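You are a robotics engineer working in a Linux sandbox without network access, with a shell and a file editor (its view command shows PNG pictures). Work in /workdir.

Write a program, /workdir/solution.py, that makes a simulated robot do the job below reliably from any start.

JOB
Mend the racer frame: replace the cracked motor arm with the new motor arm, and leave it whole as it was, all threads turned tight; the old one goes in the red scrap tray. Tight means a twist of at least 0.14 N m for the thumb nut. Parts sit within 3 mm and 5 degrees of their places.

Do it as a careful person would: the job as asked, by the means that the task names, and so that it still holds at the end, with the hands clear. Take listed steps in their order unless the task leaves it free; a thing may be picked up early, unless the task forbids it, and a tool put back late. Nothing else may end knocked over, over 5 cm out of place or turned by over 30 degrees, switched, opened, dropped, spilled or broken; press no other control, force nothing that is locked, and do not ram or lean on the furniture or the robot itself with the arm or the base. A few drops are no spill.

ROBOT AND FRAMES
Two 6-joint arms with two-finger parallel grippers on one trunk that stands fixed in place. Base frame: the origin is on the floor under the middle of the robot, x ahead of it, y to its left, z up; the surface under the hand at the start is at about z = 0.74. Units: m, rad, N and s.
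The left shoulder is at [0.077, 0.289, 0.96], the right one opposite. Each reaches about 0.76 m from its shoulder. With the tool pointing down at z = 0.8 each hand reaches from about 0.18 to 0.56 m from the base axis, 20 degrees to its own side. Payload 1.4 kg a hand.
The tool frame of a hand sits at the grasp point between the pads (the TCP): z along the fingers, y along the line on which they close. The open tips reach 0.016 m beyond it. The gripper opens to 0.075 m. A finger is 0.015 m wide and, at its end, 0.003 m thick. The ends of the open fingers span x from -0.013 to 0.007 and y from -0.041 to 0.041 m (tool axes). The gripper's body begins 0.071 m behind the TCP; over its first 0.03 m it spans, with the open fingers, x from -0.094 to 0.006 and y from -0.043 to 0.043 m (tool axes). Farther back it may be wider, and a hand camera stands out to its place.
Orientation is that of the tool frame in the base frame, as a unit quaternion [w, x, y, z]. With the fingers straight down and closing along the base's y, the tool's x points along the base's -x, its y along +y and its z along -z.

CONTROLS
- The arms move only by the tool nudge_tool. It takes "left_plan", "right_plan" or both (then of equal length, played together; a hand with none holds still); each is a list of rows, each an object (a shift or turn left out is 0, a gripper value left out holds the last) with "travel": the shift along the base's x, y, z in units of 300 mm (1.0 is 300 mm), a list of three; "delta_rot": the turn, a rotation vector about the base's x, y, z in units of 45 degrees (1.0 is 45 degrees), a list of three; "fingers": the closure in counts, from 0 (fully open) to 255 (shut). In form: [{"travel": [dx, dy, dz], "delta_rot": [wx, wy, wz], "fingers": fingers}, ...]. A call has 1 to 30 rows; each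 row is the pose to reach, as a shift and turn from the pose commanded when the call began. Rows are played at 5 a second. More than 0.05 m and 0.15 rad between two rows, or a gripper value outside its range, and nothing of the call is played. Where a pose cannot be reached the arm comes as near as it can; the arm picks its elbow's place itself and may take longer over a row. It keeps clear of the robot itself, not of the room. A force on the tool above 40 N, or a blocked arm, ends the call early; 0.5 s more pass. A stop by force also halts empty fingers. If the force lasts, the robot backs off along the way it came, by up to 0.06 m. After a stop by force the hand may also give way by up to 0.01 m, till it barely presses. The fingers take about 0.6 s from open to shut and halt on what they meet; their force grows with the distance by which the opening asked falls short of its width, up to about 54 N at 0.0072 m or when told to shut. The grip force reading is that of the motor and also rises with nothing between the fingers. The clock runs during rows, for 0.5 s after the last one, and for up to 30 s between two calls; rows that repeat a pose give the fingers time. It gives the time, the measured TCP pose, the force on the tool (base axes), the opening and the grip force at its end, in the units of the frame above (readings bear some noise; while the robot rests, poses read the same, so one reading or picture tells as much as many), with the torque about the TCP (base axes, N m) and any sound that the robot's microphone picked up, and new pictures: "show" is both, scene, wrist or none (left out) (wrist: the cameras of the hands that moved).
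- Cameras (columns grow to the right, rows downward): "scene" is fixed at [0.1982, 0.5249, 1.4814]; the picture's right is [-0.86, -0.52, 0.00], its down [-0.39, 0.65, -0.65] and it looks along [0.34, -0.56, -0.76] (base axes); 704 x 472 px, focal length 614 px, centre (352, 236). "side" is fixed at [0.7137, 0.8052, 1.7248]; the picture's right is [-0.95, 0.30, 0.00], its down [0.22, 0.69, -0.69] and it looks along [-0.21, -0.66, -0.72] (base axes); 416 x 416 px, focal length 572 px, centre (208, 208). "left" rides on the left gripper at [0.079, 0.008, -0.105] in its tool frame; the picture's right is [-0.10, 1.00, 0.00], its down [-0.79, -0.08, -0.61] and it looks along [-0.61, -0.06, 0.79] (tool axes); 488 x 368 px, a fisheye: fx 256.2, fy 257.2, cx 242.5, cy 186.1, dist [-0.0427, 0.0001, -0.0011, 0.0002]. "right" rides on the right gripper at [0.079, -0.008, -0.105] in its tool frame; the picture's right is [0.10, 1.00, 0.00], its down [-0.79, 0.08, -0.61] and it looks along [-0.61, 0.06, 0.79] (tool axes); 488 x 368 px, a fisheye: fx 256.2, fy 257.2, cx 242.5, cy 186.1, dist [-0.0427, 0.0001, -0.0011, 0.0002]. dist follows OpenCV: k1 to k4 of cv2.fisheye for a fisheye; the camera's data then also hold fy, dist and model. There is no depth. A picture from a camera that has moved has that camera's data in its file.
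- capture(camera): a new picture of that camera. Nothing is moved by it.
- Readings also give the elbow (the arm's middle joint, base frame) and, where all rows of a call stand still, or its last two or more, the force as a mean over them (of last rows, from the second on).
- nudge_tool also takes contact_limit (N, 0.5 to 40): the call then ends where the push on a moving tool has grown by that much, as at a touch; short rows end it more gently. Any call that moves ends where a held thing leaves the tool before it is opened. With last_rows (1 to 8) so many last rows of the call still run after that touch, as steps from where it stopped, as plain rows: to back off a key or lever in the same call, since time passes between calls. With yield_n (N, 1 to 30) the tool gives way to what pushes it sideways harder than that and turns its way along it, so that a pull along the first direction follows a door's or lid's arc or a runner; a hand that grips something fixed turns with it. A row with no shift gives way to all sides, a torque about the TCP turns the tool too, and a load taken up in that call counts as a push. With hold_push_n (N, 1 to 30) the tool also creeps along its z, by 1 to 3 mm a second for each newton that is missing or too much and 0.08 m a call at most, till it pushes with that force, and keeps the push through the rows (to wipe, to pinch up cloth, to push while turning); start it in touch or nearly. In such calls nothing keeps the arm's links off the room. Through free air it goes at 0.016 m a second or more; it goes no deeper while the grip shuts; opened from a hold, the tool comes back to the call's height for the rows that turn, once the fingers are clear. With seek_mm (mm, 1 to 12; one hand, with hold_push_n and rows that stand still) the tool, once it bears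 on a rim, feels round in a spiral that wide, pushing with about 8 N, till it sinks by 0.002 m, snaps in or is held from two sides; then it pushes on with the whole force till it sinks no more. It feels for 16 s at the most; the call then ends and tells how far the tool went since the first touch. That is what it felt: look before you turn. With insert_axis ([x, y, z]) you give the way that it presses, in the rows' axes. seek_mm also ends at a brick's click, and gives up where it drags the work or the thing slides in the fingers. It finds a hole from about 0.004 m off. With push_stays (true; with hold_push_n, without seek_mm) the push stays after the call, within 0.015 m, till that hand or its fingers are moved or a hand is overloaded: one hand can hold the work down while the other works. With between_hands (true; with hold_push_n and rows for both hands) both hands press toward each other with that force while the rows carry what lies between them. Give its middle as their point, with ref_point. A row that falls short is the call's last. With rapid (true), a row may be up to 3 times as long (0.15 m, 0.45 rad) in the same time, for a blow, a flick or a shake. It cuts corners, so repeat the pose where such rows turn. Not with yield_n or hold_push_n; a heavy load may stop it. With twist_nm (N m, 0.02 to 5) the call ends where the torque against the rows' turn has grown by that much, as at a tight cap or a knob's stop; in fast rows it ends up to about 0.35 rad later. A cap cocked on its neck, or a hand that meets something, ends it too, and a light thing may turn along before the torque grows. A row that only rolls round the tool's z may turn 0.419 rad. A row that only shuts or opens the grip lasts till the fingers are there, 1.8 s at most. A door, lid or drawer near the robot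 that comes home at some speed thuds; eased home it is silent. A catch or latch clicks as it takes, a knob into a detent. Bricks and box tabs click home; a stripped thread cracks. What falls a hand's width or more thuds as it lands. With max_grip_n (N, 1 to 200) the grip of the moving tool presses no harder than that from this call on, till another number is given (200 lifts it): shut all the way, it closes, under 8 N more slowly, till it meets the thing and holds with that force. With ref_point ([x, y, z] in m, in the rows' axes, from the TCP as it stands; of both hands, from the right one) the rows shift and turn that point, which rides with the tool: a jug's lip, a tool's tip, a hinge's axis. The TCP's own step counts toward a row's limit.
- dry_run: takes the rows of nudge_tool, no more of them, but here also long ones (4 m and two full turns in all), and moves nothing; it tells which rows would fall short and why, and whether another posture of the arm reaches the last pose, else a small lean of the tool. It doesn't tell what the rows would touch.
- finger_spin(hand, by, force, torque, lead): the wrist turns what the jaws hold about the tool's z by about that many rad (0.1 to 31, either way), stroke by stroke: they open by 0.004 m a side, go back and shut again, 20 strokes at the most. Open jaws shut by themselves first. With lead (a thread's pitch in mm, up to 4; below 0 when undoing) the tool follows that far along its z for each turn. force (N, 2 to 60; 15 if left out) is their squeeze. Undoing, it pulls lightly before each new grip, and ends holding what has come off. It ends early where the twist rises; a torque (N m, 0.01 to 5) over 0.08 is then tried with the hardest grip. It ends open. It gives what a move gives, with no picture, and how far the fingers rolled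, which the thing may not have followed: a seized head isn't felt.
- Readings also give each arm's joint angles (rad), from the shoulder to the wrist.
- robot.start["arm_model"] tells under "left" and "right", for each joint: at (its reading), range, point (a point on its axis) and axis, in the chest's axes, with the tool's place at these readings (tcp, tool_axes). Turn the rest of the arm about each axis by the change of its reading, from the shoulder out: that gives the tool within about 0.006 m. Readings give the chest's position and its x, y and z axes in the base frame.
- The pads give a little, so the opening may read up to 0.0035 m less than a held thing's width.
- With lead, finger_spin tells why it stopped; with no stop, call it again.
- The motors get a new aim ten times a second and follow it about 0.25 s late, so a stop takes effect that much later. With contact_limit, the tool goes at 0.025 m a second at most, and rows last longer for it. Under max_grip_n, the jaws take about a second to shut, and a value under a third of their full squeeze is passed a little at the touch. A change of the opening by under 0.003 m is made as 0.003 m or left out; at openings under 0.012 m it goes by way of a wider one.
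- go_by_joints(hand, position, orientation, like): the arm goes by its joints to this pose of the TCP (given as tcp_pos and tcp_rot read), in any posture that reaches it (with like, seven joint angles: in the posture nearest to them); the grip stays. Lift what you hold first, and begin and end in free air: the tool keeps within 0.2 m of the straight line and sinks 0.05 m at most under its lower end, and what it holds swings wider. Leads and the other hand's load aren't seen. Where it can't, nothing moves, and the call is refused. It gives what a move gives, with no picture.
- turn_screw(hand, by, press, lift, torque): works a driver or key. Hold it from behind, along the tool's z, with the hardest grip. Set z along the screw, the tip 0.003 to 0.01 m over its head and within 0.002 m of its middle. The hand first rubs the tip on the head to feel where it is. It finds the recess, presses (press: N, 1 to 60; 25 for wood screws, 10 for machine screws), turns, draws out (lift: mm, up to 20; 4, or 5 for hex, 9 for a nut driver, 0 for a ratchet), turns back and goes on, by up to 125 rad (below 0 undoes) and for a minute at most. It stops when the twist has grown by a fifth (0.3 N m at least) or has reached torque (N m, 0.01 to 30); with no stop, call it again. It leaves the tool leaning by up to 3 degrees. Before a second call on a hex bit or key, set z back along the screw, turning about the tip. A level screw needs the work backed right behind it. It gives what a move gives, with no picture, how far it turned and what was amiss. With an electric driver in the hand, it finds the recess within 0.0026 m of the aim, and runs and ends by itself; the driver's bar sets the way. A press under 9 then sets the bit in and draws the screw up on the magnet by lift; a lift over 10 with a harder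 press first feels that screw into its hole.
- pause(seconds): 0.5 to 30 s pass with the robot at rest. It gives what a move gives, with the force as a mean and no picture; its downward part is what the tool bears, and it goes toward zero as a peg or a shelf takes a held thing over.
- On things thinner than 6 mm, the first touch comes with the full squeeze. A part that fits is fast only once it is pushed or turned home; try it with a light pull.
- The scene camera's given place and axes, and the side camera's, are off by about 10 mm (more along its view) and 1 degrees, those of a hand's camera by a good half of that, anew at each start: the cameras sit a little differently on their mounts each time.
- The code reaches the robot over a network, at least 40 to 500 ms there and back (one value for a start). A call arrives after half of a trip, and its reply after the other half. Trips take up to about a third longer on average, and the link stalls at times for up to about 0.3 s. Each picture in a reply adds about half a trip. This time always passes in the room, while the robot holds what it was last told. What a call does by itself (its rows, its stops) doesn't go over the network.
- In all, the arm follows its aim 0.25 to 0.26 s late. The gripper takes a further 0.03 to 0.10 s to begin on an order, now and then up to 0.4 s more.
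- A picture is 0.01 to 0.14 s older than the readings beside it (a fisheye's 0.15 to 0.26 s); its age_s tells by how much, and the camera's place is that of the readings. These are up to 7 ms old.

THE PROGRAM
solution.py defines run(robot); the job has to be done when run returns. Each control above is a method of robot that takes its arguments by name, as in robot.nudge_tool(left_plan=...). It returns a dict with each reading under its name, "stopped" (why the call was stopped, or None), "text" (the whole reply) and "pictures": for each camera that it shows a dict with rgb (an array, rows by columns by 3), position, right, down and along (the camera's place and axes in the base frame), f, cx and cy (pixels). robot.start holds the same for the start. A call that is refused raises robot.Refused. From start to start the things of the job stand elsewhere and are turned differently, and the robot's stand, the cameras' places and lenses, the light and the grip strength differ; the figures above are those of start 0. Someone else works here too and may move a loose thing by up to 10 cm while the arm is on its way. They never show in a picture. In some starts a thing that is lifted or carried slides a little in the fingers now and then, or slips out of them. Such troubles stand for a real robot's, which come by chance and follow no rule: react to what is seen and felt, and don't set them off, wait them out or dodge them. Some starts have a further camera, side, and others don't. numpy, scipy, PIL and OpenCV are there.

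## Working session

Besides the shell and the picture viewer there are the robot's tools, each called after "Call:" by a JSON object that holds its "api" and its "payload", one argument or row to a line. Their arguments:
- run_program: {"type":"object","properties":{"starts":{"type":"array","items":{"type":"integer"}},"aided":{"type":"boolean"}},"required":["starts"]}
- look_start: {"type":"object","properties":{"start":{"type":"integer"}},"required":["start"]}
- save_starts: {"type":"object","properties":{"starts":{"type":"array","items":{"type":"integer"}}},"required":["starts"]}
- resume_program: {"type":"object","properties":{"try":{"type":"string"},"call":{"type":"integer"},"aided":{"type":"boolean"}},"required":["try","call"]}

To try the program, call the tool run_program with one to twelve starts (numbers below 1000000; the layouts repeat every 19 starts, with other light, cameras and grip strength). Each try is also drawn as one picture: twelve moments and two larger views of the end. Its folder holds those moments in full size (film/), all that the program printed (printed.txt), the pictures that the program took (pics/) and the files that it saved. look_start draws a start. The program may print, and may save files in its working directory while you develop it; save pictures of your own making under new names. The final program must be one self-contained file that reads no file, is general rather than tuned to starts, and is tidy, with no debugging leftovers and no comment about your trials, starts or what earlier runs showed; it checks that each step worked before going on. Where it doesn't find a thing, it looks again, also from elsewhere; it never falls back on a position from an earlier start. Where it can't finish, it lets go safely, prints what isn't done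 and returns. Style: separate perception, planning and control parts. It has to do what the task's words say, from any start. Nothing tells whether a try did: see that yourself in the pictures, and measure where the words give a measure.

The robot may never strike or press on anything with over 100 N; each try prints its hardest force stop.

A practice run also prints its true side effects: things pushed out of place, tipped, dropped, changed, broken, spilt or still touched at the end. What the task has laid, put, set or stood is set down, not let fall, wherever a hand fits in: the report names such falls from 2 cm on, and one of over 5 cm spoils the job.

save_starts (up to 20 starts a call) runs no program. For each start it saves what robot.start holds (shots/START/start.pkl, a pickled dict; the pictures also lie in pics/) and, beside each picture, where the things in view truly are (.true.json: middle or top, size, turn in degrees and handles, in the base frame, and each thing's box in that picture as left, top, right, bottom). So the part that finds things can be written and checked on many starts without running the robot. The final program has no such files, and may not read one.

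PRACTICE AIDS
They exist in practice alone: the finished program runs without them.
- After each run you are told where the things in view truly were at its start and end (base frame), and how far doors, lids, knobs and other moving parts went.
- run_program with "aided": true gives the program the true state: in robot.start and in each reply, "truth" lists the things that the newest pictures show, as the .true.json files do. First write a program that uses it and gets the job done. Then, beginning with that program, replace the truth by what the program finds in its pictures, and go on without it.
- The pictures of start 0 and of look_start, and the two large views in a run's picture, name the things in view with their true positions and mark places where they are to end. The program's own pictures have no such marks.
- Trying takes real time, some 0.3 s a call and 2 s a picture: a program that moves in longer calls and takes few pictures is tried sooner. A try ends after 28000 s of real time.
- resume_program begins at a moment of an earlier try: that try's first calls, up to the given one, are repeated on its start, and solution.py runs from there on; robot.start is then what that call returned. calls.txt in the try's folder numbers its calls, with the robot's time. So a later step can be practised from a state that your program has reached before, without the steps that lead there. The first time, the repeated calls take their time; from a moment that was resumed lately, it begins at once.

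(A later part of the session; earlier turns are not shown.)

```bash
cd /workdir/dev; cat shapes.py belief.py fit.py find.py
```

```text
MOTOR_AT, PINS_AT, STUDS_AT = 112, (18, 42), (-52, 52)
SEAT_YAWS = [(45 + 90 * k) * DEG for k in range(4)]
ARM_SEATS = [flat_pose(0, 0, 23 * MM, yaw) for yaw in SEAT_YAWS]
PLATE_SEAT = flat_pose(0, 0, 29 * MM)
NUT_SEATS = [flat_pose(x * MM, 0, 33 * MM) for x in STUDS_AT]
THREAD_PITCH, THREAD_TURNS = 1 * MM, 6
TRAY_FLOOR, TRAY_INSIDE = 4 * MM, np.array([88, 58]) * MM
JIG_FLOOR, JIG_OUTSIDE = 6 * MM, np.array([101, 101]) * MM

TABLE_SHAPE = [Block((-1500, 1500), (-1500, 1500), (-20, 0), "table")]
BACKDROP_SHAPE = [Solid(np.array([(x, y, z) for x in (-0.9, 0.9) for y in (-0.9, 0.9) for z in (0.3, 0.31)]), "metal")]
# The jig's sides mirror the table, so only its top face shows.
JIG_SHAPE = [Block((-101.2, 101.2), (-101.2, 101.2), (3.9, 4), "metal"), Block((-36, 36), (-27, 27), (4, 20.5), "unknown"),
             *(Drum(x, y, 4, (4, 7), "unknown") for x, y in ((0, 85), (0, -85), (85, 0))),
             *(Drum(MOTOR_AT * math.cos(yaw), MOTOR_AT * math.sin(yaw), 14.5, (4, 23), "unknown") for yaw in SEAT_YAWS)]
BODY_SHAPE = [Block((-65, 65), (-22, 22), (20.5, 23), "dark"),
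              *(Block((0, 49), (-9, 9), (20.5, 23), "dark", yaw) for yaw in SEAT_YAWS),
              *(Drum(r * math.cos(yaw), r * math.sin(yaw), 1.45, (29, 29.1), "metal") for yaw in SEAT_YAWS for r in PINS_AT),
              *(Drum(x, 0, 5.9, (23, 28.9), "red") for x in STUDS_AT),
              *(Drum(x, 0, 2.4, (28.9, 39.2), "metal") for x in STUDS_AT)]
ARM_SHAPE = [Block((12, MOTOR_AT), (-8, 8), (0, 6), "dark", holes=[(r, 0, 2.9) for r in PINS_AT]),
             Drum(MOTOR_AT, 0, 15, (0, 6), "dark"), Drum(MOTOR_AT, 0, 13, (6, 9.3), "dark"),
             Drum(MOTOR_AT, 0, 14, (9.3, 20.3), "purple"), Drum(MOTOR_AT, 0, 12.5, (20.3, 23.5), "unknown"),
             Drum(MOTOR_AT, 0, 3, (23, 35), "unknown")]
CRACKED_SHAPE = ARM_SHAPE + [Block((47, 69), (-9, 9), (-1, 7), "unknown"), Block((69, 89.6), (-8.5, 8.5), (-0.5, 6.5), "red")]
PLATE_SHAPE = [Block((-65.2, 65.2), (-22, 22), (0, 3.3), "green", holes=[(x, 0, 3.55) for x in STUDS_AT]),
               Block((-16, 16), (-15, 15), (3.3, 20), "green")]
NUT_SHAPE = [Drum(0, 0, 8, (0, 6.5), "unknown"), Drum(0, 0, 10.9, (6.5, 15.6), "shiny"),
             Drum(0, 0, 10.3, (15.6, 16.2), "shiny"), Drum(0, 0, 2.9, (16.1, 16.25), "black")]
# The nut as it shows from any side, with its hub and both ends of its hole.
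LOOSE_NUT_SHAPE = [Drum(0, 0, 6.4, (0, 6.5), "shiny"), Drum(0, 0, 10.6, (6.5, 16), "shiny"),
                   Drum(0, 0, 2.9, (16, 16.1), "black"), Drum(0, 0, 2.9, (-0.1, 0), "black")]
LEAFLET_SHAPE = [Solid(np.array([(x, y, z) for x, z in ((-3, 0), (128, 270), (200, 0)) for y in (-230, 230)]) * MM, "unknown")]
BOX_SHAPE = [Block((-54, 54), (-31.5, 31.5), (0, 32), "unknown")]
TRAY_SHAPE = [Block((-94, 94), (-64.5, 64.5), (0, 3.5), "red"),
              *(Block(xs, (-64.5, 64.5), (0, 28), "red") for xs in ((-94, -88), (88, 94))),
              *(Block((-94, 94), ys, (0, 28), "red") for ys in ((-64.5, -58), (58, 64.5)))]

# Cuts through a finger in the tool's frame, in millimetres: z, near x, far x, thickness.
FINGER_CUTS = [(16, 5.5, -5.3, 2.6), (5, 6, -15.5, 4.1), (-12, 6, -27.6, 7.1), (-46, 6, -64, 21.4)]


def finger_rings(opening, side, grow):
    return [np.array([(x, side * (opening / MM / 2 + y), z + grow) for x, y in
                      ((near + grow, -grow), (near + grow, thick + grow), (far - grow, 2.3), (far - grow, -grow))]) * MM
            for z, near, far, thick in FINGER_CUTS]


def finger_shapes(opening, exact=False):
    """Both fingers in the tool's frame: exact, or grown a little as a cover for what they hide."""
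    solids = [Block((-96, 14), (-80, 80), (-80, -44), "unknown")]
    for side in (-1, 1):
        rings = finger_rings(opening, side, 0.0 if exact else 0.8)
        for low, high in zip(rings, rings[1:]):
            lines = [(low[1], high[1]), (low[3], high[3])] + ([(low[0], low[1]), (low[0], low[3])] if low is rings[0] else [])
            solids.append(Solid(np.vstack([low, high]), "dark" if exact else "unknown", lines if exact else ()))
    return solids


def pairs(points):
    """Points with their mirror images across both level axes."""
    return sorted({(i * x, j * y, z) for x, y, z in points for i in (-1, 1) for j in (-1, 1)})


def ring(radius, z, count=8):
    return [tuple(point) for point in circle(0, 0, z, radius, count)[0]]


@dataclass
class Grip:
    """Where the fingertips take a part, its width there and its height over them, in millimetres."""

    spot: tuple = (0, 0, 0)
    width: float = 0
    height: float = 0
    gap: float = 9  # on each side between it and the open fingers

    @property
    def opening(self):
        return (self.width + 2 * self.gap) * MM


@dataclass
class Fall:
    """How a part may lie after a fall, in millimetres and degrees."""

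    shape: list
    look: str  # how its core stands out in a picture
    core: tuple
    rolls: tuple
    pitches: tuple
    yaw_step: float
    sure: float  # the fit to its pictures that leaves no doubt
    girth: float = 0  # its width at the core, by which it can be rolled upright
    telltales: dict = field(default_factory=dict)  # for some looks, a spot of it that has them


@dataclass(eq=False)
class Kind:
    """A kind of thing, in millimetres."""

    name: str
    shape: list
    marks: dict  # spots by which it is recognised from above, by the look they must have
    symmetry: int = 1  # how often it looks the same in a full turn; 0 if it is round
    spine: tuple = (0,)  # places along its x axis that cover its footprint
    holes: tuple = (0,)  # places along its x axis that have to line up when it is fitted
    depth: float = 0  # how far it sinks over its pins or studs
    grip: Grip = field(default_factory=Grip)
    fall: Fall = None


def arm_kind(name, shape, tape, marks):
    fall = Fall(shape + [Drum(MOTOR_AT, 0, 2.5, (23.5, 35), "shiny")], "purple", (MOTOR_AT, 0, 15),
                (0, -90, 90, -140, 140), (0, -16, 16), 8, 0.5, 28, {tape: (79, 0, 3)})
    return Kind(name, shape, {"purple": [(MOTOR_AT, 0, 16)], **marks}, 1, (15, 50, 85, 115), PINS_AT, 6, Grip((65, 0, 0), 16, 6), fall)


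RACER_MARKS = {"green": pairs([(0, 0, 49), (30, 0, 33), (30, 14, 33), (45, 17, 33), (60, 17, 33)]),
               "purple": pairs([(79, 79, 39)]),
               "grey": pairs([(35, 35, 29), (0, 50, 6), (25, 80, 6), (85, 30, 6)]),
               "table": pairs([(0, 122, 0), (30, 122, 0), (122, 0, 0), (122, 30, 0)])}
LEAFLET_MARKS = {look: [(x, y, 0) for y in range(-200, 201, 25)] for look, x in (("table", -6), ("not table", 6))}
ARM = arm_kind("motor arm", ARM_SHAPE, "not red", {"grey": [(x, 0, 5) for x in (26, 32, 52, 60, 68, 76)],
                                        "table": [(x, y, 0) for x in (15, 35, 55) for y in (-18, 18)] + [(0, 0, 0)]})
CRACKED = arm_kind("cracked motor arm", CRACKED_SHAPE, "red", {"grey": [(x, 0, 5) for x in (20, 26, 32, 38)], "red": [(75, 0, 6), (83, 0, 6)]})
PLATE = Kind("clamp plate", PLATE_SHAPE,
             {"green": pairs([(0, 0, 20), (35, 0, 4), (35, 16, 4), (60, 16, 4)]),
              "not green": pairs([(74, 0, 0), (74, 15, 0), (40, 31, 0), (60, 31, 0)])},
             2, (-55, -20, 20, 55), STUDS_AT, 10.5, Grip((0, 0, 7), 30, 13),
             Fall(PLATE_SHAPE, "green", (0, 0, 5), (0, -20, 20), (0, -15, 15), 10, 0.5))
NUT = Kind("thumb nut", NUT_SHAPE, {"grey": ring(6.5, 16), "black": [(0, 0, 16)], "table": ring(26, 0)}, 0,
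           grip=Grip((0, 0, 4), 21, 12), fall=Fall(LOOSE_NUT_SHAPE, "edgy", (0, 0, 9), (0, 54, 90, 180), (0,), 20, 0.3, 21, {"not green": (0, 0, 9), "not red": (0, 0, 9)}))
TRAY = Kind("scrap tray", TRAY_SHAPE,
            {"red": pairs([(0, 0, 4), (40, 20, 4), (90, 0, 28), (90, 40, 28), (0, 60, 28), (70, 60, 28)]),
             "not red": pairs([(106, 0, 14), (106, 45, 14), (0, 77, 14), (70, 77, 14)])}, 2)
BOX = Kind("receiver box", BOX_SHAPE,
           {"teal": pairs([(0, 23, 30), (22, 23, 30), (45, 23, 30), (46, 0, 30)]), "not teal": pairs([(62, 15, 30), (30, 40, 30)])}, 2)


class Belief:
    """One joint Gaussian estimate of the errors of the arms and the poses of the cameras and parts."""

    def __init__(self):
        self.nodes, self.doubt = [], np.zeros((0, 0))

    def enrol(self, node, covariance):
        size = len(self.doubt)
        node.span = slice(size, size + len(covariance))
        self.nodes.append(node)
        self.doubt = np.pad(self.doubt, (0, len(covariance)))
        self.loosen(node, covariance)

    def loosen(self, node, covariance):
        self.doubt[node.span, node.span] += covariance

    def restate(self, node, rows):
        """Let a node's error become this linear function of all the errors."""
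        self.doubt[node.span] = rows @ self.doubt
        self.doubt[:, node.span] = self.doubt @ rows.T

    def rows(self, node, matrix):
        out = np.zeros((len(matrix), len(self.doubt)))
        out[:, node.span] = matrix
        return out

    def remember(self):
        return [node.state for node in self.nodes], self.doubt.copy()

    def recall(self, memory, change=None):
        """Go back to a remembered estimate, moved by a change of the errors if one is given."""
        states, doubt = memory
        self.doubt = doubt.copy()
        for node, state in zip(self.nodes, states):
            node.state = state if change is None else node.shifted(state, change[node.span])

    def gain(self, slope, slack):
        return self.doubt @ slope.T @ np.linalg.inv(slope @ self.doubt @ slope.T + slack)

    def explain(self, slope, twist, slack=spread(0.01, 0.01)):
        """The likeliest change of the errors that gives a twist, which depends on them by this slope."""
        return self.gain(slope, slack) @ twist

    def impose(self, slope, values, deviations):
        """Take in measured values that depend on the errors by this slope."""
        gain = self.gain(slope, np.diag(np.square(deviations)))
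        self.recall(self.remember(), gain @ values)
        self.doubt -= gain @ slope @ self.doubt


class Body:
    """A part or a camera: a pose relative to its parent, or to the room if it has none."""

    range_slack = 0.0

    def __init__(self, belief, shape=(), frame=None, parent=None, covariance=np.zeros((6, 6))):
        self.belief, self.shape, self.parent = belief, shape, parent
        self.placed = frame is not None
        self.state = frame if self.placed else np.eye(4)
        belief.enrol(self, covariance)

    @staticmethod
    def shifted(state, twist):
        return state @ pose(twist[:3], turn(twist[3:]))

    @property
    def world(self):
        return self.parent.world @ self.state if self.parent else self.state

    def slope(self):
        """The body's twist in the room for a unit change of each error."""
        own = self.belief.rows(self, adjoint(self.world))
        return own + self.parent.slope() if self.parent else own

    def slope_against(self, other):
        return adjoint(inverse(self.world)) @ (self.slope() - other.slope() if other else self.slope())

    def put(self, frame, covariance, parent=None):
        """Forget what was known of the pose, and assume this one."""
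        self.belief.restate(self, self.belief.rows(self, np.zeros((6, 6))))
        self.belief.loosen(self, covariance)
        self.state, self.parent, self.placed = frame, parent, True

    def attach(self, parent):
        """From now on the body moves with this parent."""
        self.belief.restate(self, self.slope_against(parent))
        self.state, self.parent = inverse(parent.world) @ self.world if parent else self.world, parent

    def loosen(self, covariance, frame=np.eye(4)):
        """Allow for a chance movement, given in a frame that rides with the body."""
        self.belief.loosen(self, adjoint(frame) @ covariance @ adjoint(frame).T)

    def bear_on(self, other, height, point, deviation):
        """Take in that a point of the body lies at this height in another body's frame."""
        relative = inverse(other.world) @ self.world
        slope = np.r_[relative[2, :3], np.cross(point, relative[2, :3])] @ self.slope_against(other)
        self.belief.impose(slope[None], [height - carry(relative, point)[2]], [deviation])


class Part(Body):
    """A body that can be picked up or moved."""

    def __init__(self, belief, kind):
        super().__init__(belief, kind.shape)
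        self.kind, self.range_slack = kind, 8 * MM if kind is NUT else 0.0

    @staticmethod
    def along(places):
        return np.array([(x * MM, 0, 0) for x in places])

    def spine(self):
        return carry(self.world, self.along(self.kind.spine))

    def holes(self):
        return self.along(self.kind.holes)

    def spot(self):
        return carry(self.world, np.array(self.kind.grip.spot) * MM)

    def corners(self):
        return np.vstack([solid.corners for solid in self.kind.fall.shape])

    @property
    def askew(self):
        return tilt_of(self.world) > 4 * DEG

    @property
    def toppled(self):
        return tilt_of(self.world) > 32 * DEG and self.kind.fall.girth > 0

    def within(self, other, half_sizes):
        """Whether the part lies inside a rectangle about another body's middle."""
        return bool((np.abs(carry(inverse(other.world), self.spine())[:, :2]) < half_sizes).all())

    def lose(self):
        """The part is no longer where it was; its last pose stays as a hint."""
        self.attach(None)
        self.placed = False

    def jostle(self, shift, angle):
        """Allow for a chance movement on the level, in millimetres and degrees."""
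        self.loosen(flat_spread(shift, angle), pose(self.holes().mean(0)))


EDGE_NOISE = 0.8
MODEL_SLACK = spread(0.1, 0.05)
WIDE, NEAR = (10, 8, 6, 4, 2.5, 1.5, 1.5), (6, 4, 2.5, 1.5, 1.5)
SEARCH_SIGMAS, SEARCH_STEPS, SEARCH_COUNTS = 4.5, np.array([4.0, 3.0, 3.0]), (3, 16, 20)


class Sighting:
    """A group of bodies in one picture, among others that may hide it: brings the belief in line with its edges."""

    def __init__(self, view, camera, group, others):
        self.view, self.camera, self.belief, self.group = view, camera, camera.belief, group
        self.bodies = group + [body for body in others if body not in group]
        self.agreeing, self.expected = np.zeros((2, len(group)))

    def frames(self, bodies):
        back = inverse(self.camera.world)
        return np.array([back @ body.world for body in bodies])

    def outline(self):
        return Outline(self.view, [body.shape for body in self.bodies], self.frames(self.bodies), len(self.group))

    @property
    def share(self):
        """The share of the expected edges that the last fit found."""
        return self.agreeing.sum() / max(1, self.expected.sum())

    @property
    def worth(self):
        return self.agreeing.sum() * self.share

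    def misses(self, body):
        """Whether the last fit failed to find a body of the group that should have shown."""
        k = self.group.index(body)
        return self.expected[k] >= 12 and self.agreeing[k] < 0.55 * self.expected[k]

    def slack(self, body):
        """How far a fit of the body's outline may be off; a small body's size tells little about its distance."""
        sight = np.r_[unit(carry(inverse(body.world), self.camera.world[:3, 3])), np.zeros(3)]
        return MODEL_SLACK + np.outer(sight, sight) * body.range_slack ** 2

    def guesses(self):
        """Likely changes of the errors under which the picture shows many of the group's edges, the best first."""
        outline, frames = self.outline(), self.frames(self.group)
        outline.thin_out(250)
        if len(outline.points) < 12:
            return
        seen, slope = outline.seen(frames), self.group[0].slope_against(self.camera)
        values, vectors = np.linalg.eigh(slope @ self.belief.doubt @ slope.T)
        twists = vectors * np.sqrt(np.maximum(values, 0))
        shifts, turns = np.split(adjoint(frames[0]) @ twists, 2)
        motions = shifts.T + np.cross(turns.T, seen[:, None])
        flow = (self.view.project(seen[:, None] + 1e-3 * motions) - self.view.project(seen)[:, None]) / 1e-3
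        blur, ways = (found[..., -3:] for found in np.linalg.eigh(np.einsum("eic,ejc->ij", flow, flow) / len(seen)))
        counts = np.minimum(np.round(np.sqrt(np.abs(blur)) * SEARCH_SIGMAS / SEARCH_STEPS), SEARCH_COUNTS)
        grid = np.stack(np.meshgrid(*(np.arange(-n, n + 1) * SEARCH_SIGMAS / max(n, 1) for n in counts)), -1).reshape(-1, 3)
        grid = grid[np.linalg.norm(grid, axis=1) <= SEARCH_SIGMAS]
        trials = grid @ ways.T
        score = outline.support(self.view.project(seen[:, None] + np.einsum("ti,eic->etc", trials, motions))).mean(0)
        score -= 0.003 * (grid ** 2).sum(1)
        for _ in range(3):
            best = score.argmax()
            if score[best] < 0.15:
                return
            yield self.belief.explain(slope, twists @ trials[best])
            score[(grid - grid[best]) ** 2 @ blur < 6 ** 2] = 0

    def fit(self, change, reaches=NEAR):
        """Refine the belief on the group's edges, beginning at a change of the errors."""
        belief, memory = self.belief, self.belief.remember()
        belief.recall(memory, change)
        doubt, trusted = belief.doubt, np.ones(len(self.group), bool)
        for reach in reaches:
            outline = self.outline()
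            if not len(outline.points):
                break
            found, clarity = outline.match(self.frames(self.group), reach)
            slopes = {k: self.group[k].slope_against(self.camera) for k in np.unique(outline.owner) if trusted[k]}
            for _ in range(3):
                gaps, jacobian = outline.gaps(self.frames(self.group), found)
                weights = clarity / (1 + (gaps / (0.3 * reach)) ** 2) / EDGE_NOISE ** 2
                stiffness, pull = np.zeros_like(doubt), np.zeros(len(doubt))
                for k, slope in slopes.items():
                    own = outline.owner == k
                    weighted = jacobian[own].T * weights[own]
                    soften = slope.T @ np.linalg.inv(np.eye(6) + weighted @ jacobian[own] @ self.slack(self.group[k]))
                    stiffness += soften @ weighted @ jacobian[own] @ slope
                    pull += soften @ weighted @ gaps[own]
                doubt = np.linalg.solve(np.eye(len(doubt)) + memory[1] @ stiffness, memory[1])
                change = doubt @ (stiffness @ change - pull)
                belief.recall(memory, change)
            agree = (np.abs(outline.gaps(self.frames(self.group), found)[0]) < 1.0) & (clarity > 0.3)
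            self.agreeing, self.expected = (np.bincount(outline.owner, counted, len(self.group)) for counted in (agree, None))
            trusted = (self.agreeing > 0.4 * self.expected) | (reach > 3)
        belief.doubt = (doubt + doubt.T) / 2

    def confirm(self, changes=None, reaches=NEAR, least=12):
        """Fit from one guess after another. Gives whether one was borne out; if none was, the belief stays."""
        memory = self.belief.remember()
        for change in self.guesses() if changes is None else changes:
            self.fit(change, reaches)
            if self.share > 0.55 and self.agreeing.sum() >= least:
                return True
            self.belief.recall(memory)
        return False
CELL = 3 * MM
WORK_AREA = np.array([[0.12, -0.48], [0.72, 0.63]])


def table_look(view, camera):
    """The table's look in a picture: the commonest bright hue over the work area."""
    spots = np.stack(np.meshgrid(*(np.linspace(low, high, 60) for low, high in WORK_AREA.T), TABLE_HEIGHT), -1)
    pixels = view.project(carry(inverse(camera), spots[:, :, 0]))
    looks = look_of(view.sample(pixels))[view.shows(pixels)]
    looks = looks[(looks[:, 0] > 4.1) & (np.abs(looks[:, 1] - 0.3) < 0.35) & (np.abs(looks[:, 2]) < 0.2)]
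    if len(looks) < 30:
        return np.array(LOOKS["table"])
    crowd = (np.abs(looks[:, 1] - looks[:, 1, None]) < 0.04).sum(1)
    return np.median(looks[np.abs(looks[:, 1] - looks[crowd.argmax(), 1]) < 0.07], axis=0)


class Overhead:
    """A picture seen as from above: how much each spot of the work area looks like each kind of surface."""

    def __init__(self, view, camera, table, covers=()):
        self.view, self.back = view, inverse(camera)
        shade, blue, green = np.moveaxis(look_of(cv2.GaussianBlur(view.rgb, (0, 0), 0.8)) - table, -1, 0)
        plain = ramp(np.abs(green), 0.25, 0.13)
        red = ramp(blue, -0.6, -0.85) * ramp(green, -0.15, -0.3)
        leaf, teal = ramp(green, 0.2, 0.35) * ramp(blue, -0.3, -0.45), ramp(green, 0.25, 0.4) * ramp(blue, -0.45, -0.3)
        wide = np.ones((5, 5))
        bare = plain * ramp(np.abs(blue), 0.17, 0.1) * ramp(shade, -1.2, -0.8)
        self.kinds = {
            "grey": plain * np.maximum(ramp(blue, -0.08, -0.16) * ramp(blue, -0.6, -0.45), ramp(shade, -0.5, -0.9)),
            "black": cv2.dilate(ramp(shade - cv2.blur(shade, (11, 11)), -0.1, -0.35), wide),
            "purple": cv2.blur(cv2.dilate(ramp(green, -0.15, -0.3) * ramp(blue, -0.1, 0.05), wide), (3, 3)),
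            "table": bare, "green": leaf, "red": red, "teal": teal}
        self.kinds.update({"not " + kind: 1 - self.kinds[kind] for kind in ("table", "green", "red", "teal")})
        self.clear = np.ones(shade.shape, np.float32)
        if covers:
            self.clear = cv2.erode(np.isinf(self.render(covers, 4)[0]).astype(np.float32), np.ones((9, 9)))

    def render(self, bodies, step):
        """Depth and material of the bodies at each pixel, worked out at every so many."""
        size = self.view.rgb.shape[1::-1]
        coarse = np.stack(np.meshgrid(*(np.arange(step // 2, side, step) for side in size)), -1)
        hits = first_hits([body.shape for body in bodies], [self.back @ body.world for body in bodies], self.view.rays(coarse.reshape(-1, 2)))
        return [cv2.resize(hit.reshape(coarse.shape[:2]).astype(np.float32), size, interpolation=cv2.INTER_NEAREST) for hit in hits]

    def looks(self, kind, spots, unseen):
        """How much rows of spots look like a kind of surface; those that the picture doesn't show get a given value."""
        pixels = self.view.project(carry(self.back, spots)).astype(np.float32)
        seen = self.view.shows(pixels) * cv2.remap(self.clear, pixels, None, cv2.INTER_LINEAR)
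        return (seen * cv2.remap(self.kinds[kind], pixels, None, cv2.INTER_LINEAR) + (1 - seen) * unseen).astype(np.float32)

    def layer(self, kind, xs, ys, height, unseen):
        return self.looks(kind, np.stack(np.meshgrid(xs, ys, TABLE_HEIGHT + height, indexing="ij"), -1)[:, :, 0], unseen)

    def locate(self, marks, area, yaws, allowed=lambda spots, yaw: True):
        """The pose on the table at which a thing's marks fit best, and how well they do, from 0 to 1."""
        border = math.ceil(max(math.hypot(x, y) for spots in marks.values() for x, y, _ in spots) * MM / CELL)
        xs, ys = (np.arange(low - border * CELL, high + border * CELL, CELL) for low, high in np.transpose(area))
        layers = {(kind, z): self.layer(kind, xs, ys, z * MM, 0.45)
                  for kind, spots in marks.items() for z in {spot[2] for spot in spots}}
        xs, ys = xs[border:-border], ys[border:-border]
        grid = np.stack(np.meshgrid(xs, ys, indexing="ij"), -1)
        best = 0.0, flat_pose(xs[0], ys[0], TABLE_HEIGHT)
        for yaw in yaws:
            score = np.ones(grid.shape[:2], np.float32) * allowed(grid, yaw)
            for kind, spots in marks.items():
                cells = border + np.round(carry(flat_pose(0, 0, 0, yaw), spots) * MM / CELL).astype(int)
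                score *= sum(layers[kind, spot[2]][i:i + len(xs), j:j + len(ys)] for spot, (i, j, _) in zip(spots, cells)) / len(spots)
            score = cv2.blur(score, (3, 3)) / 2 + score / 2
            i, j = np.unravel_index(score.argmax(), score.shape)
            if score[i, j] > best[0]:
                best = float(score[i, j]), flat_pose(xs[i], ys[j], TABLE_HEIGHT, yaw)
        return best
```

```bash
cd /workdir/dev; cat lying.py arm.py bench.py
```

```text
RELIEF_CELLS = 80


def disc(size):
    return cv2.getStructuringElement(cv2.MORPH_ELLIPSE, (size, size))


def soften(layer, blur):
    return cv2.GaussianBlur(layer.astype(np.float32), (0, 0), blur)


def edge_field(layers):
    """A picture's edges as complex numbers: the square of their strength, at twice their direction."""
    return (cv2.Sobel(layers, -1, 1, 0) + 1j * cv2.Sobel(layers, -1, 0, 1)) ** 2


def soften_field(edges, blur):
    return soften(edges.real, blur) + 1j * soften(edges.imag, blur)


class Glimpse(Overhead):
    """A close picture, with the direction of those of its edges that no known thing accounts for."""

    def __init__(self, view, camera, table, things, covers, sought):
        super().__init__(view, camera, table, covers)
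        self.depth, known = self.render([thing for thing in things if thing.shape is not BOX_SHAPE] + covers, 2)
        hidden = np.isin(known, [UNKNOWN, SHINY]) | (cv2.morphologyEx(cv2.medianBlur(self.kinds["teal"], 5), cv2.MORPH_CLOSE, disc(21)) > 0.5)
        plain = cv2.dilate(np.uint8(hidden), disc(7)) == 0
        lined = cv2.dilate(known, disc(7)) != cv2.erode(known, disc(7))
        if sought is NUT:  # slots, grooves and rims within other things could pass for so small a part
            painted = cv2.morphologyEx(self.kinds["red"] + self.kinds["green"], cv2.MORPH_CLOSE, disc(5))
            plain &= cv2.erode(painted, disc(5)) < 0.5
            lined |= known == MATERIALS.index("dark")
        edges = edge_field(soften(look_of(view.rgb), 1) - 0.7 * soften(look_of(view.rgb), 3))
        strength = np.abs(edges).sum(-1)
        edges = edges.sum(-1) / (strength + 25 * np.median(strength[plain]) + 0.06)
        expected = edge_field(soften(known, 1.5))
        expected = soften_field(expected / (np.abs(expected) + 0.01), 3)
        doubled = edges * plain * (1 - lined * ramp(np.cos(np.angle(edges * expected.conj())), -0.2, 0.5))
        self.grain = {blur: soften(np.dstack([doubled.real, doubled.imag]), blur) for blur in (1, 2, 4, 5)}
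        strange = 1 - cv2.dilate(np.float32(known == MATERIALS.index("purple")), disc(13))
        self.kinds.update(edgy=2 * np.maximum(soften(np.abs(doubled), 5) - np.linalg.norm(self.grain[5], axis=-1), 0),
                          purple=soften(self.kinds["purple"] * strange, 5), green=cv2.blur(self.kinds["green"], (41, 41)))

    def likeness(self, shape, frame, trials, blur):
        """How well the picture shows the edges of a shape at trial poses, which lie near a frame."""
        near = self.back @ frame
        points, tangents = (np.vstack(part)[::blur] for part in zip(*(solid.edges(inverse(near)[:3, 3]) for solid in shape)))
        seen = carry(near, points)
        shown = first_hits([shape], [near], unit(seen))[0] > np.linalg.norm(seen, axis=1) - 0.7 * MM
        along = (self.view.project(seen + 1e-4 * tangents @ near[:3, :3].T) - self.view.project(seen))[shown] @ (1, 1j)
        across = -along ** 2 / np.abs(along) / np.abs(along).max()
        seen = carry_all(self.back @ trials, points[shown])
        pixels = self.view.project(seen).astype(np.float32)
        clear = cv2.remap(self.depth, pixels, None, cv2.INTER_NEAREST) > np.linalg.norm(seen, axis=-1) - 6 * MM
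        grain = cv2.remap(self.grain[blur], pixels, None, cv2.INTER_LINEAR) * clear[..., None]
        return (across.real @ grain[..., 0] + across.imag @ grain[..., 1]) / math.sqrt(np.abs(across).sum() * 100 / blur)


def relief(things, spots):
    """The height over the table of the topmost thing at each of some spots."""
    eye = np.array([*spots.reshape(-1, 2).mean(0), TABLE_HEIGHT + 20])
    rays = unit(np.pad(spots.reshape(-1, 2) - eye[:2], ((0, 0), (0, 1)), constant_values=-20))
    depth = first_hits([thing.shape for thing in things], [pose(-eye) @ thing.world for thing in things], rays)[0]
    return (20 + depth * rays[:, 2]).reshape(spots.shape[:-1])


class Hunt:
    """The search for a part, however it lies, in several glimpses of one region."""

    def __init__(self, kind, glimpses, middle, floors, things):
        self.kind, self.fall, self.glimpses = kind, kind.fall, glimpses
        self.core, self.small = np.array(kind.fall.core) * MM, kind is NUT
        self.corners = np.vstack([solid.corners[::2] if len(solid.corners) > 8 else solid.points[::3] for solid in kind.fall.shape if len(solid.points)])
        self.middle, self.random = middle[:2], np.random.default_rng(0)
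        cells = np.moveaxis(np.indices([2 * RELIEF_CELLS + 1] * 2), 0, -1) - RELIEF_CELLS
        self.reliefs = [relief(group, self.middle + cells * CELL) for group in (floors, things)]

    def heights(self, points):
        """How high points lie over the floor under them, and over the topmost thing there."""
        cells = np.clip(np.round((points[..., :2] - self.middle) / CELL).astype(int), -RELIEF_CELLS, RELIEF_CELLS)
        i, j = np.moveaxis(cells + RELIEF_CELLS, -1, 0)
        return [points[..., 2] - TABLE_HEIGHT - heights[i, j] for heights in self.reliefs]

    def oddness(self, trials):
        """How much speaks against poses: that the part is sunk into something, floats, or perches on something."""
        over_floor, over_top = (heights.min(0) for heights in self.heights(carry_all(trials, self.corners)))
        core_over_top = self.heights(carry_all(trials, [self.core]))[1][0]
        sunk = ramp(over_floor, -2 * MM, -12 * MM) + ramp(core_over_top, 0.7 * self.core[2], -3 * MM)
        return (sunk + ramp(over_top, 2 * MM, 12 * MM)) / 2 + 0.05 * ramp(over_floor, 3 * MM, 8 * MM)

    def clusters(self, reach):
        """Groups of places at which all glimpses show something like the part's core, the likeliest first."""
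        xs, ys = (np.arange(-reach, reach, CELL) + centre for centre in self.middle)
        heights = np.arange(8, 64, 2.5 if self.small else 5) * MM
        places = np.stack(np.meshgrid(xs, ys, TABLE_HEIGHT + heights, indexing="ij"), -1)
        score = np.dstack([np.mean([np.sqrt(glimpse.layer(self.fall.look, xs, ys, height, 0.05)) for glimpse in self.glimpses], 0)
                           for height in heights]) * (1 - 2 * heights)
        if self.small:
            on_floor, on_top = (np.abs(over - 10 * MM) < 3 * MM for over in self.heights(places))
            score *= np.maximum(on_floor, 0.7 * on_top)
        for _ in range(30 if self.small else 3):
            top, distance = score.max(), np.linalg.norm(places - places.reshape(-1, 3)[score.argmax()], axis=-1)
            if top < 0.25:
                return
            yield places[(distance < 16 * MM) & (score > (0.5 if self.small else 0.8) * top)]
            score[distance < (16 if self.small else 30) * MM] = 0

    def postures(self):
        for roll, pitch in itertools.product(self.fall.rolls, self.fall.pitches):
            yaws = np.arange(0, 360 / max(1, self.kind.symmetry), self.fall.yaw_step)
            for yaw in yaws if self.kind.symmetry or roll % 180 else [0]:
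                yield pose(rotation=Rotation.from_euler("xyz", (roll, pitch, yaw), degrees=True).as_matrix()) @ pose(-self.core)

    def scores(self, frame, trials, blur):
        return np.mean([glimpse.likeness(self.fall.shape, frame, trials, blur) for glimpse in self.glimpses], 0) - self.oddness(trials)

    def best_of(self, frame, trials, blur):
        scores = self.scores(frame, trials, blur)
        return scores.max(), trials[scores.argmax()]

    def polish(self, frame, blurs):
        """Climb from a pose to a better one: each round of chance trials is spread like the best of the round before."""
        pivot, lever = self.corners.mean(0), max(10 * MM, np.ptp(self.corners[:, 0]) / 3)
        scatter = np.eye(6) * (blurs[0] * MM) ** 2
        for blur in blurs:
            steps = np.vstack([np.zeros(6), self.random.multivariate_normal(np.zeros(6), scatter, 200)])
            moves = np.tile(np.eye(4), (len(steps), 1, 1))
            moves[:, :3, 3], moves[:, :3, :3] = steps[:, :3], Rotation.from_rotvec(steps[:, 3:] / (12 * MM, lever, lever)).as_matrix()
            trials = frame @ pose(pivot) @ moves @ pose(-pivot)
            scores = self.scores(frame, trials, blur)
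            best = steps[np.argsort(-scores)[:20]]
            frame, scatter = trials[scores.argmax()], best.T @ best / len(best) + np.eye(6) * (0.1 * blur * MM) ** 2
        return scores.max(), frame

    def distinct(self, found, count, angle):
        """The best few of some scored poses, leaving out those that lie near a better one and are turned like it."""
        kept = []
        for score, frame in sorted(found, key=lambda pair: -pair[0]):
            if len(kept) < count and not any(np.linalg.norm(carry(frame, self.core) - carry(other, self.core)) < 12 * MM
                                             and self.turned(frame, other) < angle for _, other in kept):
                kept.append((score, frame))
        return kept

    def turned(self, frame, other):
        between = inverse(other) @ frame
        return np.linalg.norm(turn_of(between[:3, :3])) if self.kind.symmetry else tilt_of(between)

    def aloneness(self, frame):
        """How clearly a small part at a pose has bare table all around it, so that nothing else can pass for it."""
        around = circle(*carry(frame, self.core), 24 * MM, 24)[0]
        bare = [glimpse.looks("table", around[None], 0).mean() for glimpse in self.glimpses]
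        return ramp(np.median(bare), 0.65, 0.9) * self.small

    def true_colours(self, frame):
        """How well the glimpses bear out the looks that the part has at a pose."""
        looks = [np.mean([glimpse.looks(look, carry(frame, np.array(spot) * MM)[None, None], 0.5) for glimpse in self.glimpses])
                 for look, spot in self.fall.telltales.items()]
        return ramp(np.array(looks), 0.15, 0.6).prod()

    def find(self, reach):
        """The likeliest places of the part within a reach of the middle: how well it fits at each, and its pose."""
        blur, found = 2 if self.small else 4, []
        for places in self.clusters(reach):
            shifts = np.array([pose(place) for place in places])
            found += [self.best_of(pose(places.mean(0)) @ posture, shifts @ posture, blur) for posture in self.postures()]
        for count, blurs in ((40, (blur,) * 4), (15, (blur,) * 3 + (2,) * 5), (7, (2,) * 4 + (1,) * 8)):
            found = [self.polish(frame, blurs) for _, frame in self.distinct(found, count, 6 * DEG)]
        found = [(score * self.true_colours(frame) * (1 + self.aloneness(frame)), frame) for score, frame in found]
        return self.distinct(found, 3, math.inf)


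STEADY_ERRORS = np.array([40, 40, 55, 55, 40, 40]) * 1e-3
PASSING_ERRORS = np.array([5, 5, 7, 7, 5, 5]) * 1e-3
BASE_ERRORS, FINGERTIP_ERRORS = np.full(3, 2 * MM), np.full(3, 4 * MM)
MOUNT_ERRORS = (4, 4, 9)


class Arm:
    """Where a hand truly is: its readings corrected by steady joint offsets, a shifted base and passing errors."""

    def __init__(self, belief, start, side):
        chest = pose(start["chest position"], Rotation.from_matrix(np.array(start["chest axes"]).T).as_matrix())
        self.belief, self.side, self.chain = belief, side, Chain(start["arm_model"][side], chest)
        self.state, self.joints, self.pictured_joints = np.zeros(15), self.chain.zero, self.chain.zero
        belief.enrol(self, np.diag(np.r_[STEADY_ERRORS, BASE_ERRORS, PASSING_ERRORS] ** 2))
        working = pose((0.45, self.chain.tool[1, 3], TABLE_HEIGHT + 0.04), self.chain.tool[:3, :3])
        jacobian = self.chain.forward(self.chain.solve(working, self.joints)[0])[1]
        belief.impose(belief.rows(self, np.pad(jacobian[:3], ((0, 0), (0, 9)))), np.zeros(3), FINGERTIP_ERRORS)
        self.fingers = Body(belief, frame=np.eye(4), parent=self)
        self.note(start)
        mount = inverse(self.read) @ View(start["pictures"][side]).reported
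        self.camera = Body(belief, frame=mount, parent=self, covariance=spread(MOUNT_ERRORS, 0.5))

    def note(self, reply):
        """Take in the readings of a reply; the passing errors change as the arm moves."""
        w, x, y, z = reply[self.side + "_tcp_rot"]
        self.read = pose(reply[self.side + "_tcp_pos"], Rotation.from_quat([x, y, z, w]).as_matrix())
        self.opening = reply[self.side + "_grip_width"]
        joints = self.chain.reconcile(np.array(reply[self.side + "_joint angles"])[MOVING_JOINTS], self.read)
        travel = np.abs(joints - self.joints)
        play, kept = 0.0004 + np.minimum(0.002, travel / 2 + travel.max() / 20), 1.0
        if self.side in reply.get("pictures", {}):
            kept, self.pictured_joints = math.exp(-np.abs(joints - self.pictured_joints).max() / 0.5), joints
        fade = np.r_[np.ones(9), np.full(6, kept)]
        self.joints, self.state = joints, self.state * fade
        self.belief.restate(self, self.belief.rows(self, np.diag(fade)))
        self.belief.loosen(self, np.diag(np.r_[np.zeros(9), PASSING_ERRORS ** 2 * (1 - kept ** 2) + play ** 2]))

    @staticmethod
    def shifted(state, change):
        return state + change

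    @property
    def joint_errors(self):
        return self.state[:6] + self.state[9:]

    def world_at(self, joints):
        return pose(self.state[6:9]) @ self.chain.tool_at(joints + self.joint_errors)

    @property
    def world(self):
        return self.world_at(self.joints)

    def slope(self):
        tool, jacobian = self.chain.forward(self.joints + self.joint_errors)
        about = adjoint(pose(tool[:3, 3] + self.state[6:9]))
        return self.belief.rows(self, about @ np.hstack([jacobian, np.eye(6)[:, :3], jacobian]))

    def joints_for(self, goal, seed=None):
        """The joint readings that put the tool truly at a pose, and whether they do."""
        chain = self.chain.shifted(self.joint_errors)
        return chain.solve(pose(-self.state[6:9]) @ goal, chain.guess(goal) if seed is None else seed)


class Bench:
    """What is known about the things on the table, and the ways to measure them in pictures."""

    def __init__(self, start):
        belief = self.belief = Belief()
        self.arms = {side: Arm(belief, start, side) for side in ("left", "right")}
        self.views = {name: View(picture) for name, picture in start["pictures"].items()}
        self.fixed_cameras = [name for name in self.views if name not in self.arms]
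        self.cameras = {name: self.arms[name].camera if name in self.arms else
                        Body(belief, frame=view.reported, covariance=spread((9, 9, 17), 1.2)) for name, view in self.views.items()}
        self.tables = {name: table_look(view, view.reported) for name, view in self.views.items()}
        self.table = Body(belief, TABLE_SHAPE, flat_pose(0, 0, TABLE_HEIGHT))
        self.jig, self.body = Body(belief, JIG_SHAPE), Body(belief, BODY_SHAPE)
        self.fitted = [Part(belief, ARM) for _ in ARM_SEATS]
        self.nuts = [Part(belief, NUT) for _ in NUT_SEATS]
        self.plate, self.spare, self.tray = Part(belief, PLATE), Part(belief, ARM), Part(belief, TRAY)
        for arm in self.arms.values():
            self.calibrate(arm)
        self.box, self.leaflet = Part(belief, BOX), Body(belief, LEAFLET_SHAPE)
        self.box_fit = 0.6
        self.parts = [*self.fitted, *self.nuts, self.plate, self.spare, self.tray, self.box]

    def calibrate(self, arm):
        """Measure how a hand's camera sits on its mount, from the fingers' outline."""
        view, camera = self.views[arm.side], arm.camera
        arm.fingers.shape = finger_shapes(arm.opening, True)
        backdrop = Body(self.belief, BACKDROP_SHAPE, np.eye(4), camera)
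        sighting = Sighting(view, camera, [arm.fingers], [backdrop])
        outline, frames = sighting.outline(), sighting.frames([arm.fingers])
        span = np.arange(-16, 16.1) * MM
        shifts = np.stack(np.meshgrid(span, span, span[::2] * 2.25), -1).reshape(-1, 3)
        support = outline.support(view.project(outline.seen(frames)[:, None] - shifts)).mean(0)
        change = np.zeros(len(self.belief.doubt))
        change[camera.span][:3] = shifts[(support - 0.003 * ((shifts / MM / MOUNT_ERRORS) ** 2).sum(1)).argmax()]
        sighting.fit(change, (4, 3, 2.5, 1.5, 1.5))

    @property
    def things(self):
        return [thing for thing in (self.table, self.jig, self.body, self.leaflet, *self.parts) if thing.placed]

    @property
    def racer(self):
        return [self.body, self.jig, *(part for part in self.parts if part.parent is self.body)]

    def load_of(self, name):
        """The part in the hand that carries this camera, if there is one."""
        return next((part for part in self.parts if name in self.arms and part.parent is self.arms[name]), None)

    def covers(self, name):
        if name not in self.arms:
            return []
        self.arms[name].fingers.shape = finger_shapes(self.arms[name].opening)
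        return [self.arms[name].fingers]

    def overhead(self, name):
        load = [self.load_of(name)] if self.load_of(name) else []
        return Overhead(self.views[name], self.cameras[name].world, self.tables[name], self.covers(name) + load)

    def sighting(self, name, group):
        return Sighting(self.views[name], self.cameras[name], group, self.things + self.covers(name))

    def find_racer(self, name):
        """Search a picture for the whole racer. Gives whether it was found."""
        score, frame = self.overhead(name).locate(RACER_MARKS, WORK_AREA, np.arange(-90, 90, 5) * DEG)
        self.jig.put(frame, flat_spread(40, 6))
        self.body.put(np.eye(4), flat_spread(0.5, 0.4), self.jig)
        for part, seat in zip(self.fitted, ARM_SEATS):
            part.put(seat, flat_spread(0.4, 0.5), self.body)
        self.plate.put(PLATE_SEAT, flat_spread(0.4, 0.3), self.body)
        for nut, seat in zip(self.nuts, NUT_SEATS):
            nut.put(seat, spread(0.2, 0), self.body)
        return self.register(name)

    def register(self, name):
        """Bring a picture in line with the racer, which may show well away from where it is expected."""
        centre, camera = self.jig.world, self.cameras[name]
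        marks = {look: spots for look, spots in RACER_MARKS.items() if look != "green" or self.plate.parent is self.body}
        _, frame = self.overhead(name).locate(marks, centre[:2, 3] + [[-0.11], [0.11]], yaw_of(centre) + np.arange(-15, 16, 3) * DEG)
        twist = twist_between(np.eye(4), inverse(centre) @ frame, np.zeros(3))
        change = self.belief.explain(self.jig.slope_against(camera), twist, spread(1, 1))
        return self.sighting(name, self.racer).confirm([change], WIDE, 60)

    def find_cracked(self):
        """The fitted arm that bears the red tape, or None if no picture shows it clearly."""
        scores = np.zeros(len(self.fitted))
        for name in self.views:
            overhead = self.overhead(name)
            for k, part in enumerate(self.fitted):
                x, y, z = carry(part.world, (79 * MM, 0, 6 * MM))
                scores[k] = max(scores[k], overhead.layer("red", [x - CELL, x, x + CELL], [y - CELL, y, y + CELL], z - TABLE_HEIGHT, 0).mean())
        if scores.max() < 0.5 or np.sort(scores)[-2] > 0.25:
            return None
        cracked = self.fitted[scores.argmax()]
        cracked.kind, cracked.shape = CRACKED, CRACKED.shape
        return cracked

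    def see_racer(self, name, target=None):
        """Measure the racer and what sits on it. Gives whether it shows, with the target in its place."""
        for part in self.racer[2:]:
            if part.kind is not NUT:
                part.jostle(0.1, 0.2)
        self.body.loosen(flat_spread(0.1, 0.1))
        sighting = self.sighting(name, self.racer)
        return sighting.confirm(least=60) and not (target in self.racer[2:] and sighting.misses(target) and not target.askew)

    def see_load(self, name):
        """Measure how the part in a hand sits: as before, or slid along the pads if that fits clearly better."""
        load, before = self.load_of(name), self.belief.remember()
        pads = inverse(load.state) @ pose((0, 0, 8 * MM))
        steady, slid = self.sighting(name, [load]), self.sighting(name, [load])
        load.loosen(spread(0.05, 0.1), pads)
        steady.confirm()
        unmoved = self.belief.remember()
        self.belief.recall(before)
        load.loosen(spread((3, 0.5, 3), (1, 6, 1)), pads)
        if not (slid.confirm(least=steady.agreeing.sum() + 8) and slid.share > max(0.65, steady.share + 0.12)):
            self.belief.recall(unmoved)

    def observe(self, name, target=None):
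        """Update the estimate from a camera's newest picture. Gives whether the target shows where it is expected."""
        if self.load_of(name):
            self.see_load(name)
        racer_seen = self.see_racer(name, target)
        if target is None or target in self.racer:
            return target is None or racer_seen
        target.jostle(0.7, 1)
        return self.sighting(name, [target]).confirm() or target.askew

    def height_on_racer(self, part):
        return carry(inverse(self.body.world) @ part.world, part.holes().mean(0))[2]

    def parting(self, name):
        """What a picture shows while a hand lifts a part off the racer: its height on the racer, and the racer's over the jig."""
        memory, part = self.belief.remember(), self.load_of(name)
        under = carry(inverse(self.body.world) @ part.world, part.holes().mean(0))
        self.body.loosen(spread((0.7, 0.7, 2.5), (1.5, 1.5, 0.7)))
        for arm in self.fitted:
            if arm.parent is self.body:
                arm.loosen(spread(0.2, (1, 4, 0.3)), pose(arm.holes().mean(0)))
        seen = self.see_racer(name)
        height, lift = self.height_on_racer(part), carry(self.body.state, under)[2] - under[2] if seen else math.inf
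        self.belief.recall(memory)
        return height, lift

    def search(self, name, part):
        """Search a picture for a part that stands on the table. Gives how well it fits, and a rough pose."""
        taken = [other.spot()[:2] for other in self.fitted if other.placed and part is self.spare]

        def allowed(spots, yaw):
            spots = spots + carry(flat_pose(0, 0, 0, yaw), np.array(part.kind.grip.spot) * MM)[:2]
            return np.all([np.linalg.norm(spots - spot, axis=-1) > 15 * MM for spot in taken], axis=0)

        yaws = yaw_of(part.world) + np.arange(-180, 180, 5 * part.kind.symmetry) / part.kind.symmetry * DEG
        return self.overhead(name).locate(part.kind.marks, WORK_AREA, yaws, allowed)

    def find_roughly(self, part, names, least):
        """Note where some pictures show a part on the table, if it fits this well. Gives how well it does."""
        score, frame = max((self.search(name, part) for name in names), key=lambda found: found[0])
        if score > least:
            part.put(frame, flat_spread(5, 5))
        return score

    def find_leaflet(self):
        """Note where the bare table ends behind the jig."""
        area = self.jig.world[:2, 3] + [(0.11, -0.15), (0.3, 0.15)]
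        score, frame = max((self.overhead(name).locate(LEAFLET_MARKS, area, np.arange(-24, 25, 2) * DEG) for name in self.fixed_cameras),
                           key=lambda found: found[0])
        if score > 0.3:
            self.leaflet.put(frame, spread(0, 0))

    def follow_box(self):
        """Take the receiver box's place from the fixed cameras, unless they have had a clearly better view of it."""
        self.box_fit = max(self.box_fit, self.find_roughly(self.box, self.fixed_cameras, 0.93 * self.box_fit))

    def glimpse(self, name, sought):
        for part in self.parts:
            if part.placed and not part.parent and part is not self.box:
                self.sighting(name, [part]).confirm()
        return Glimpse(self.views[name], self.cameras[name].world, self.tables[name], self.things, self.covers(name), sought.kind)

    def hunt(self, part, glimpses, middle, reach):
        floors = [thing for thing in (self.table, self.jig, self.tray) if thing.placed]
        return Hunt(part.kind, glimpses, middle, floors, self.things).find(reach)

    def adopt(self, name, part, frame):
        """Take a found pose as a part's; or that pose set level on the floor under it, if a picture bears that out."""
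        core, memory = np.array(part.kind.fall.core) * MM, self.belief.remember()
        if part.kind.symmetry == 2 and abs(wrap(yaw_of(frame) - yaw_of(part.world))) > 90 * DEG:
            frame = frame @ flat_pose(0, 0, 0, math.pi)
        part.put(flat_pose(*carry(frame, core)[:2], TABLE_HEIGHT, yaw_of(frame)) @ pose((-core[0], 0, 0)), flat_spread(3, 3))
        part.state = raised(part.state, TRAY_FLOOR * self.in_tray(part) + JIG_FLOOR * part.within(self.jig, JIG_OUTSIDE))
        if tilt_of(frame) < 40 * DEG and abs(offsets(frame, part.state, [core])[1]) < 7 * MM:
            sighting = self.sighting(name, [part])
            if sighting.confirm() and (sighting.share > 0.75 or tilt_of(frame) < 5 * DEG):
                return
        self.belief.recall(memory)
        part.put(frame, spread(0, 0))
        part.loosen(spread(1.5, 4 if part.kind is NUT else (4, 2, 1)), pose(core))
        if not part.toppled and carry(frame, core)[2] > TABLE_HEIGHT + 0.025 and part.within(self.jig, 1.3 * JIG_OUTSIDE):
            part.attach(self.body)

    def in_tray(self, part):
        return part.placed and self.tray.placed and part.within(self.tray, TRAY_INSIDE)

    def seated(self, part, seat, leeway):
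        """Whether a part sits on the racer, in line with a seat and no more than the leeway above it."""
        across, up = offsets(part.state, seat, part.holes())
        return part.parent is self.body and across < 2.5 * MM and up < leeway

    def room(self, names, ignored):
        """For each cell of the work area, the distance to what isn't bare table."""
        xs, ys = (np.arange(low, high, CELL) for low, high in WORK_AREA.T)
        bare = np.max([self.overhead(name).layer("table", xs, ys, 0, 0) for name in names], axis=0)
        bare = np.pad(cv2.medianBlur(bare, 3)[1:-1, 1:-1] > 0.5, 1).astype(np.uint8)
        for thing in self.things:
            for solid in thing.shape if thing not in (self.table, self.leaflet, ignored) else ():
                cells = np.round((carry(thing.world, solid.corners)[:, :2] - WORK_AREA[0]) / CELL).astype(np.int32)
                cv2.fillConvexPoly(bare, cv2.convexHull(cells[:, [1, 0]]), 0)
        return cv2.distanceTransform(bare, cv2.DIST_L2, 5) * CELL
```

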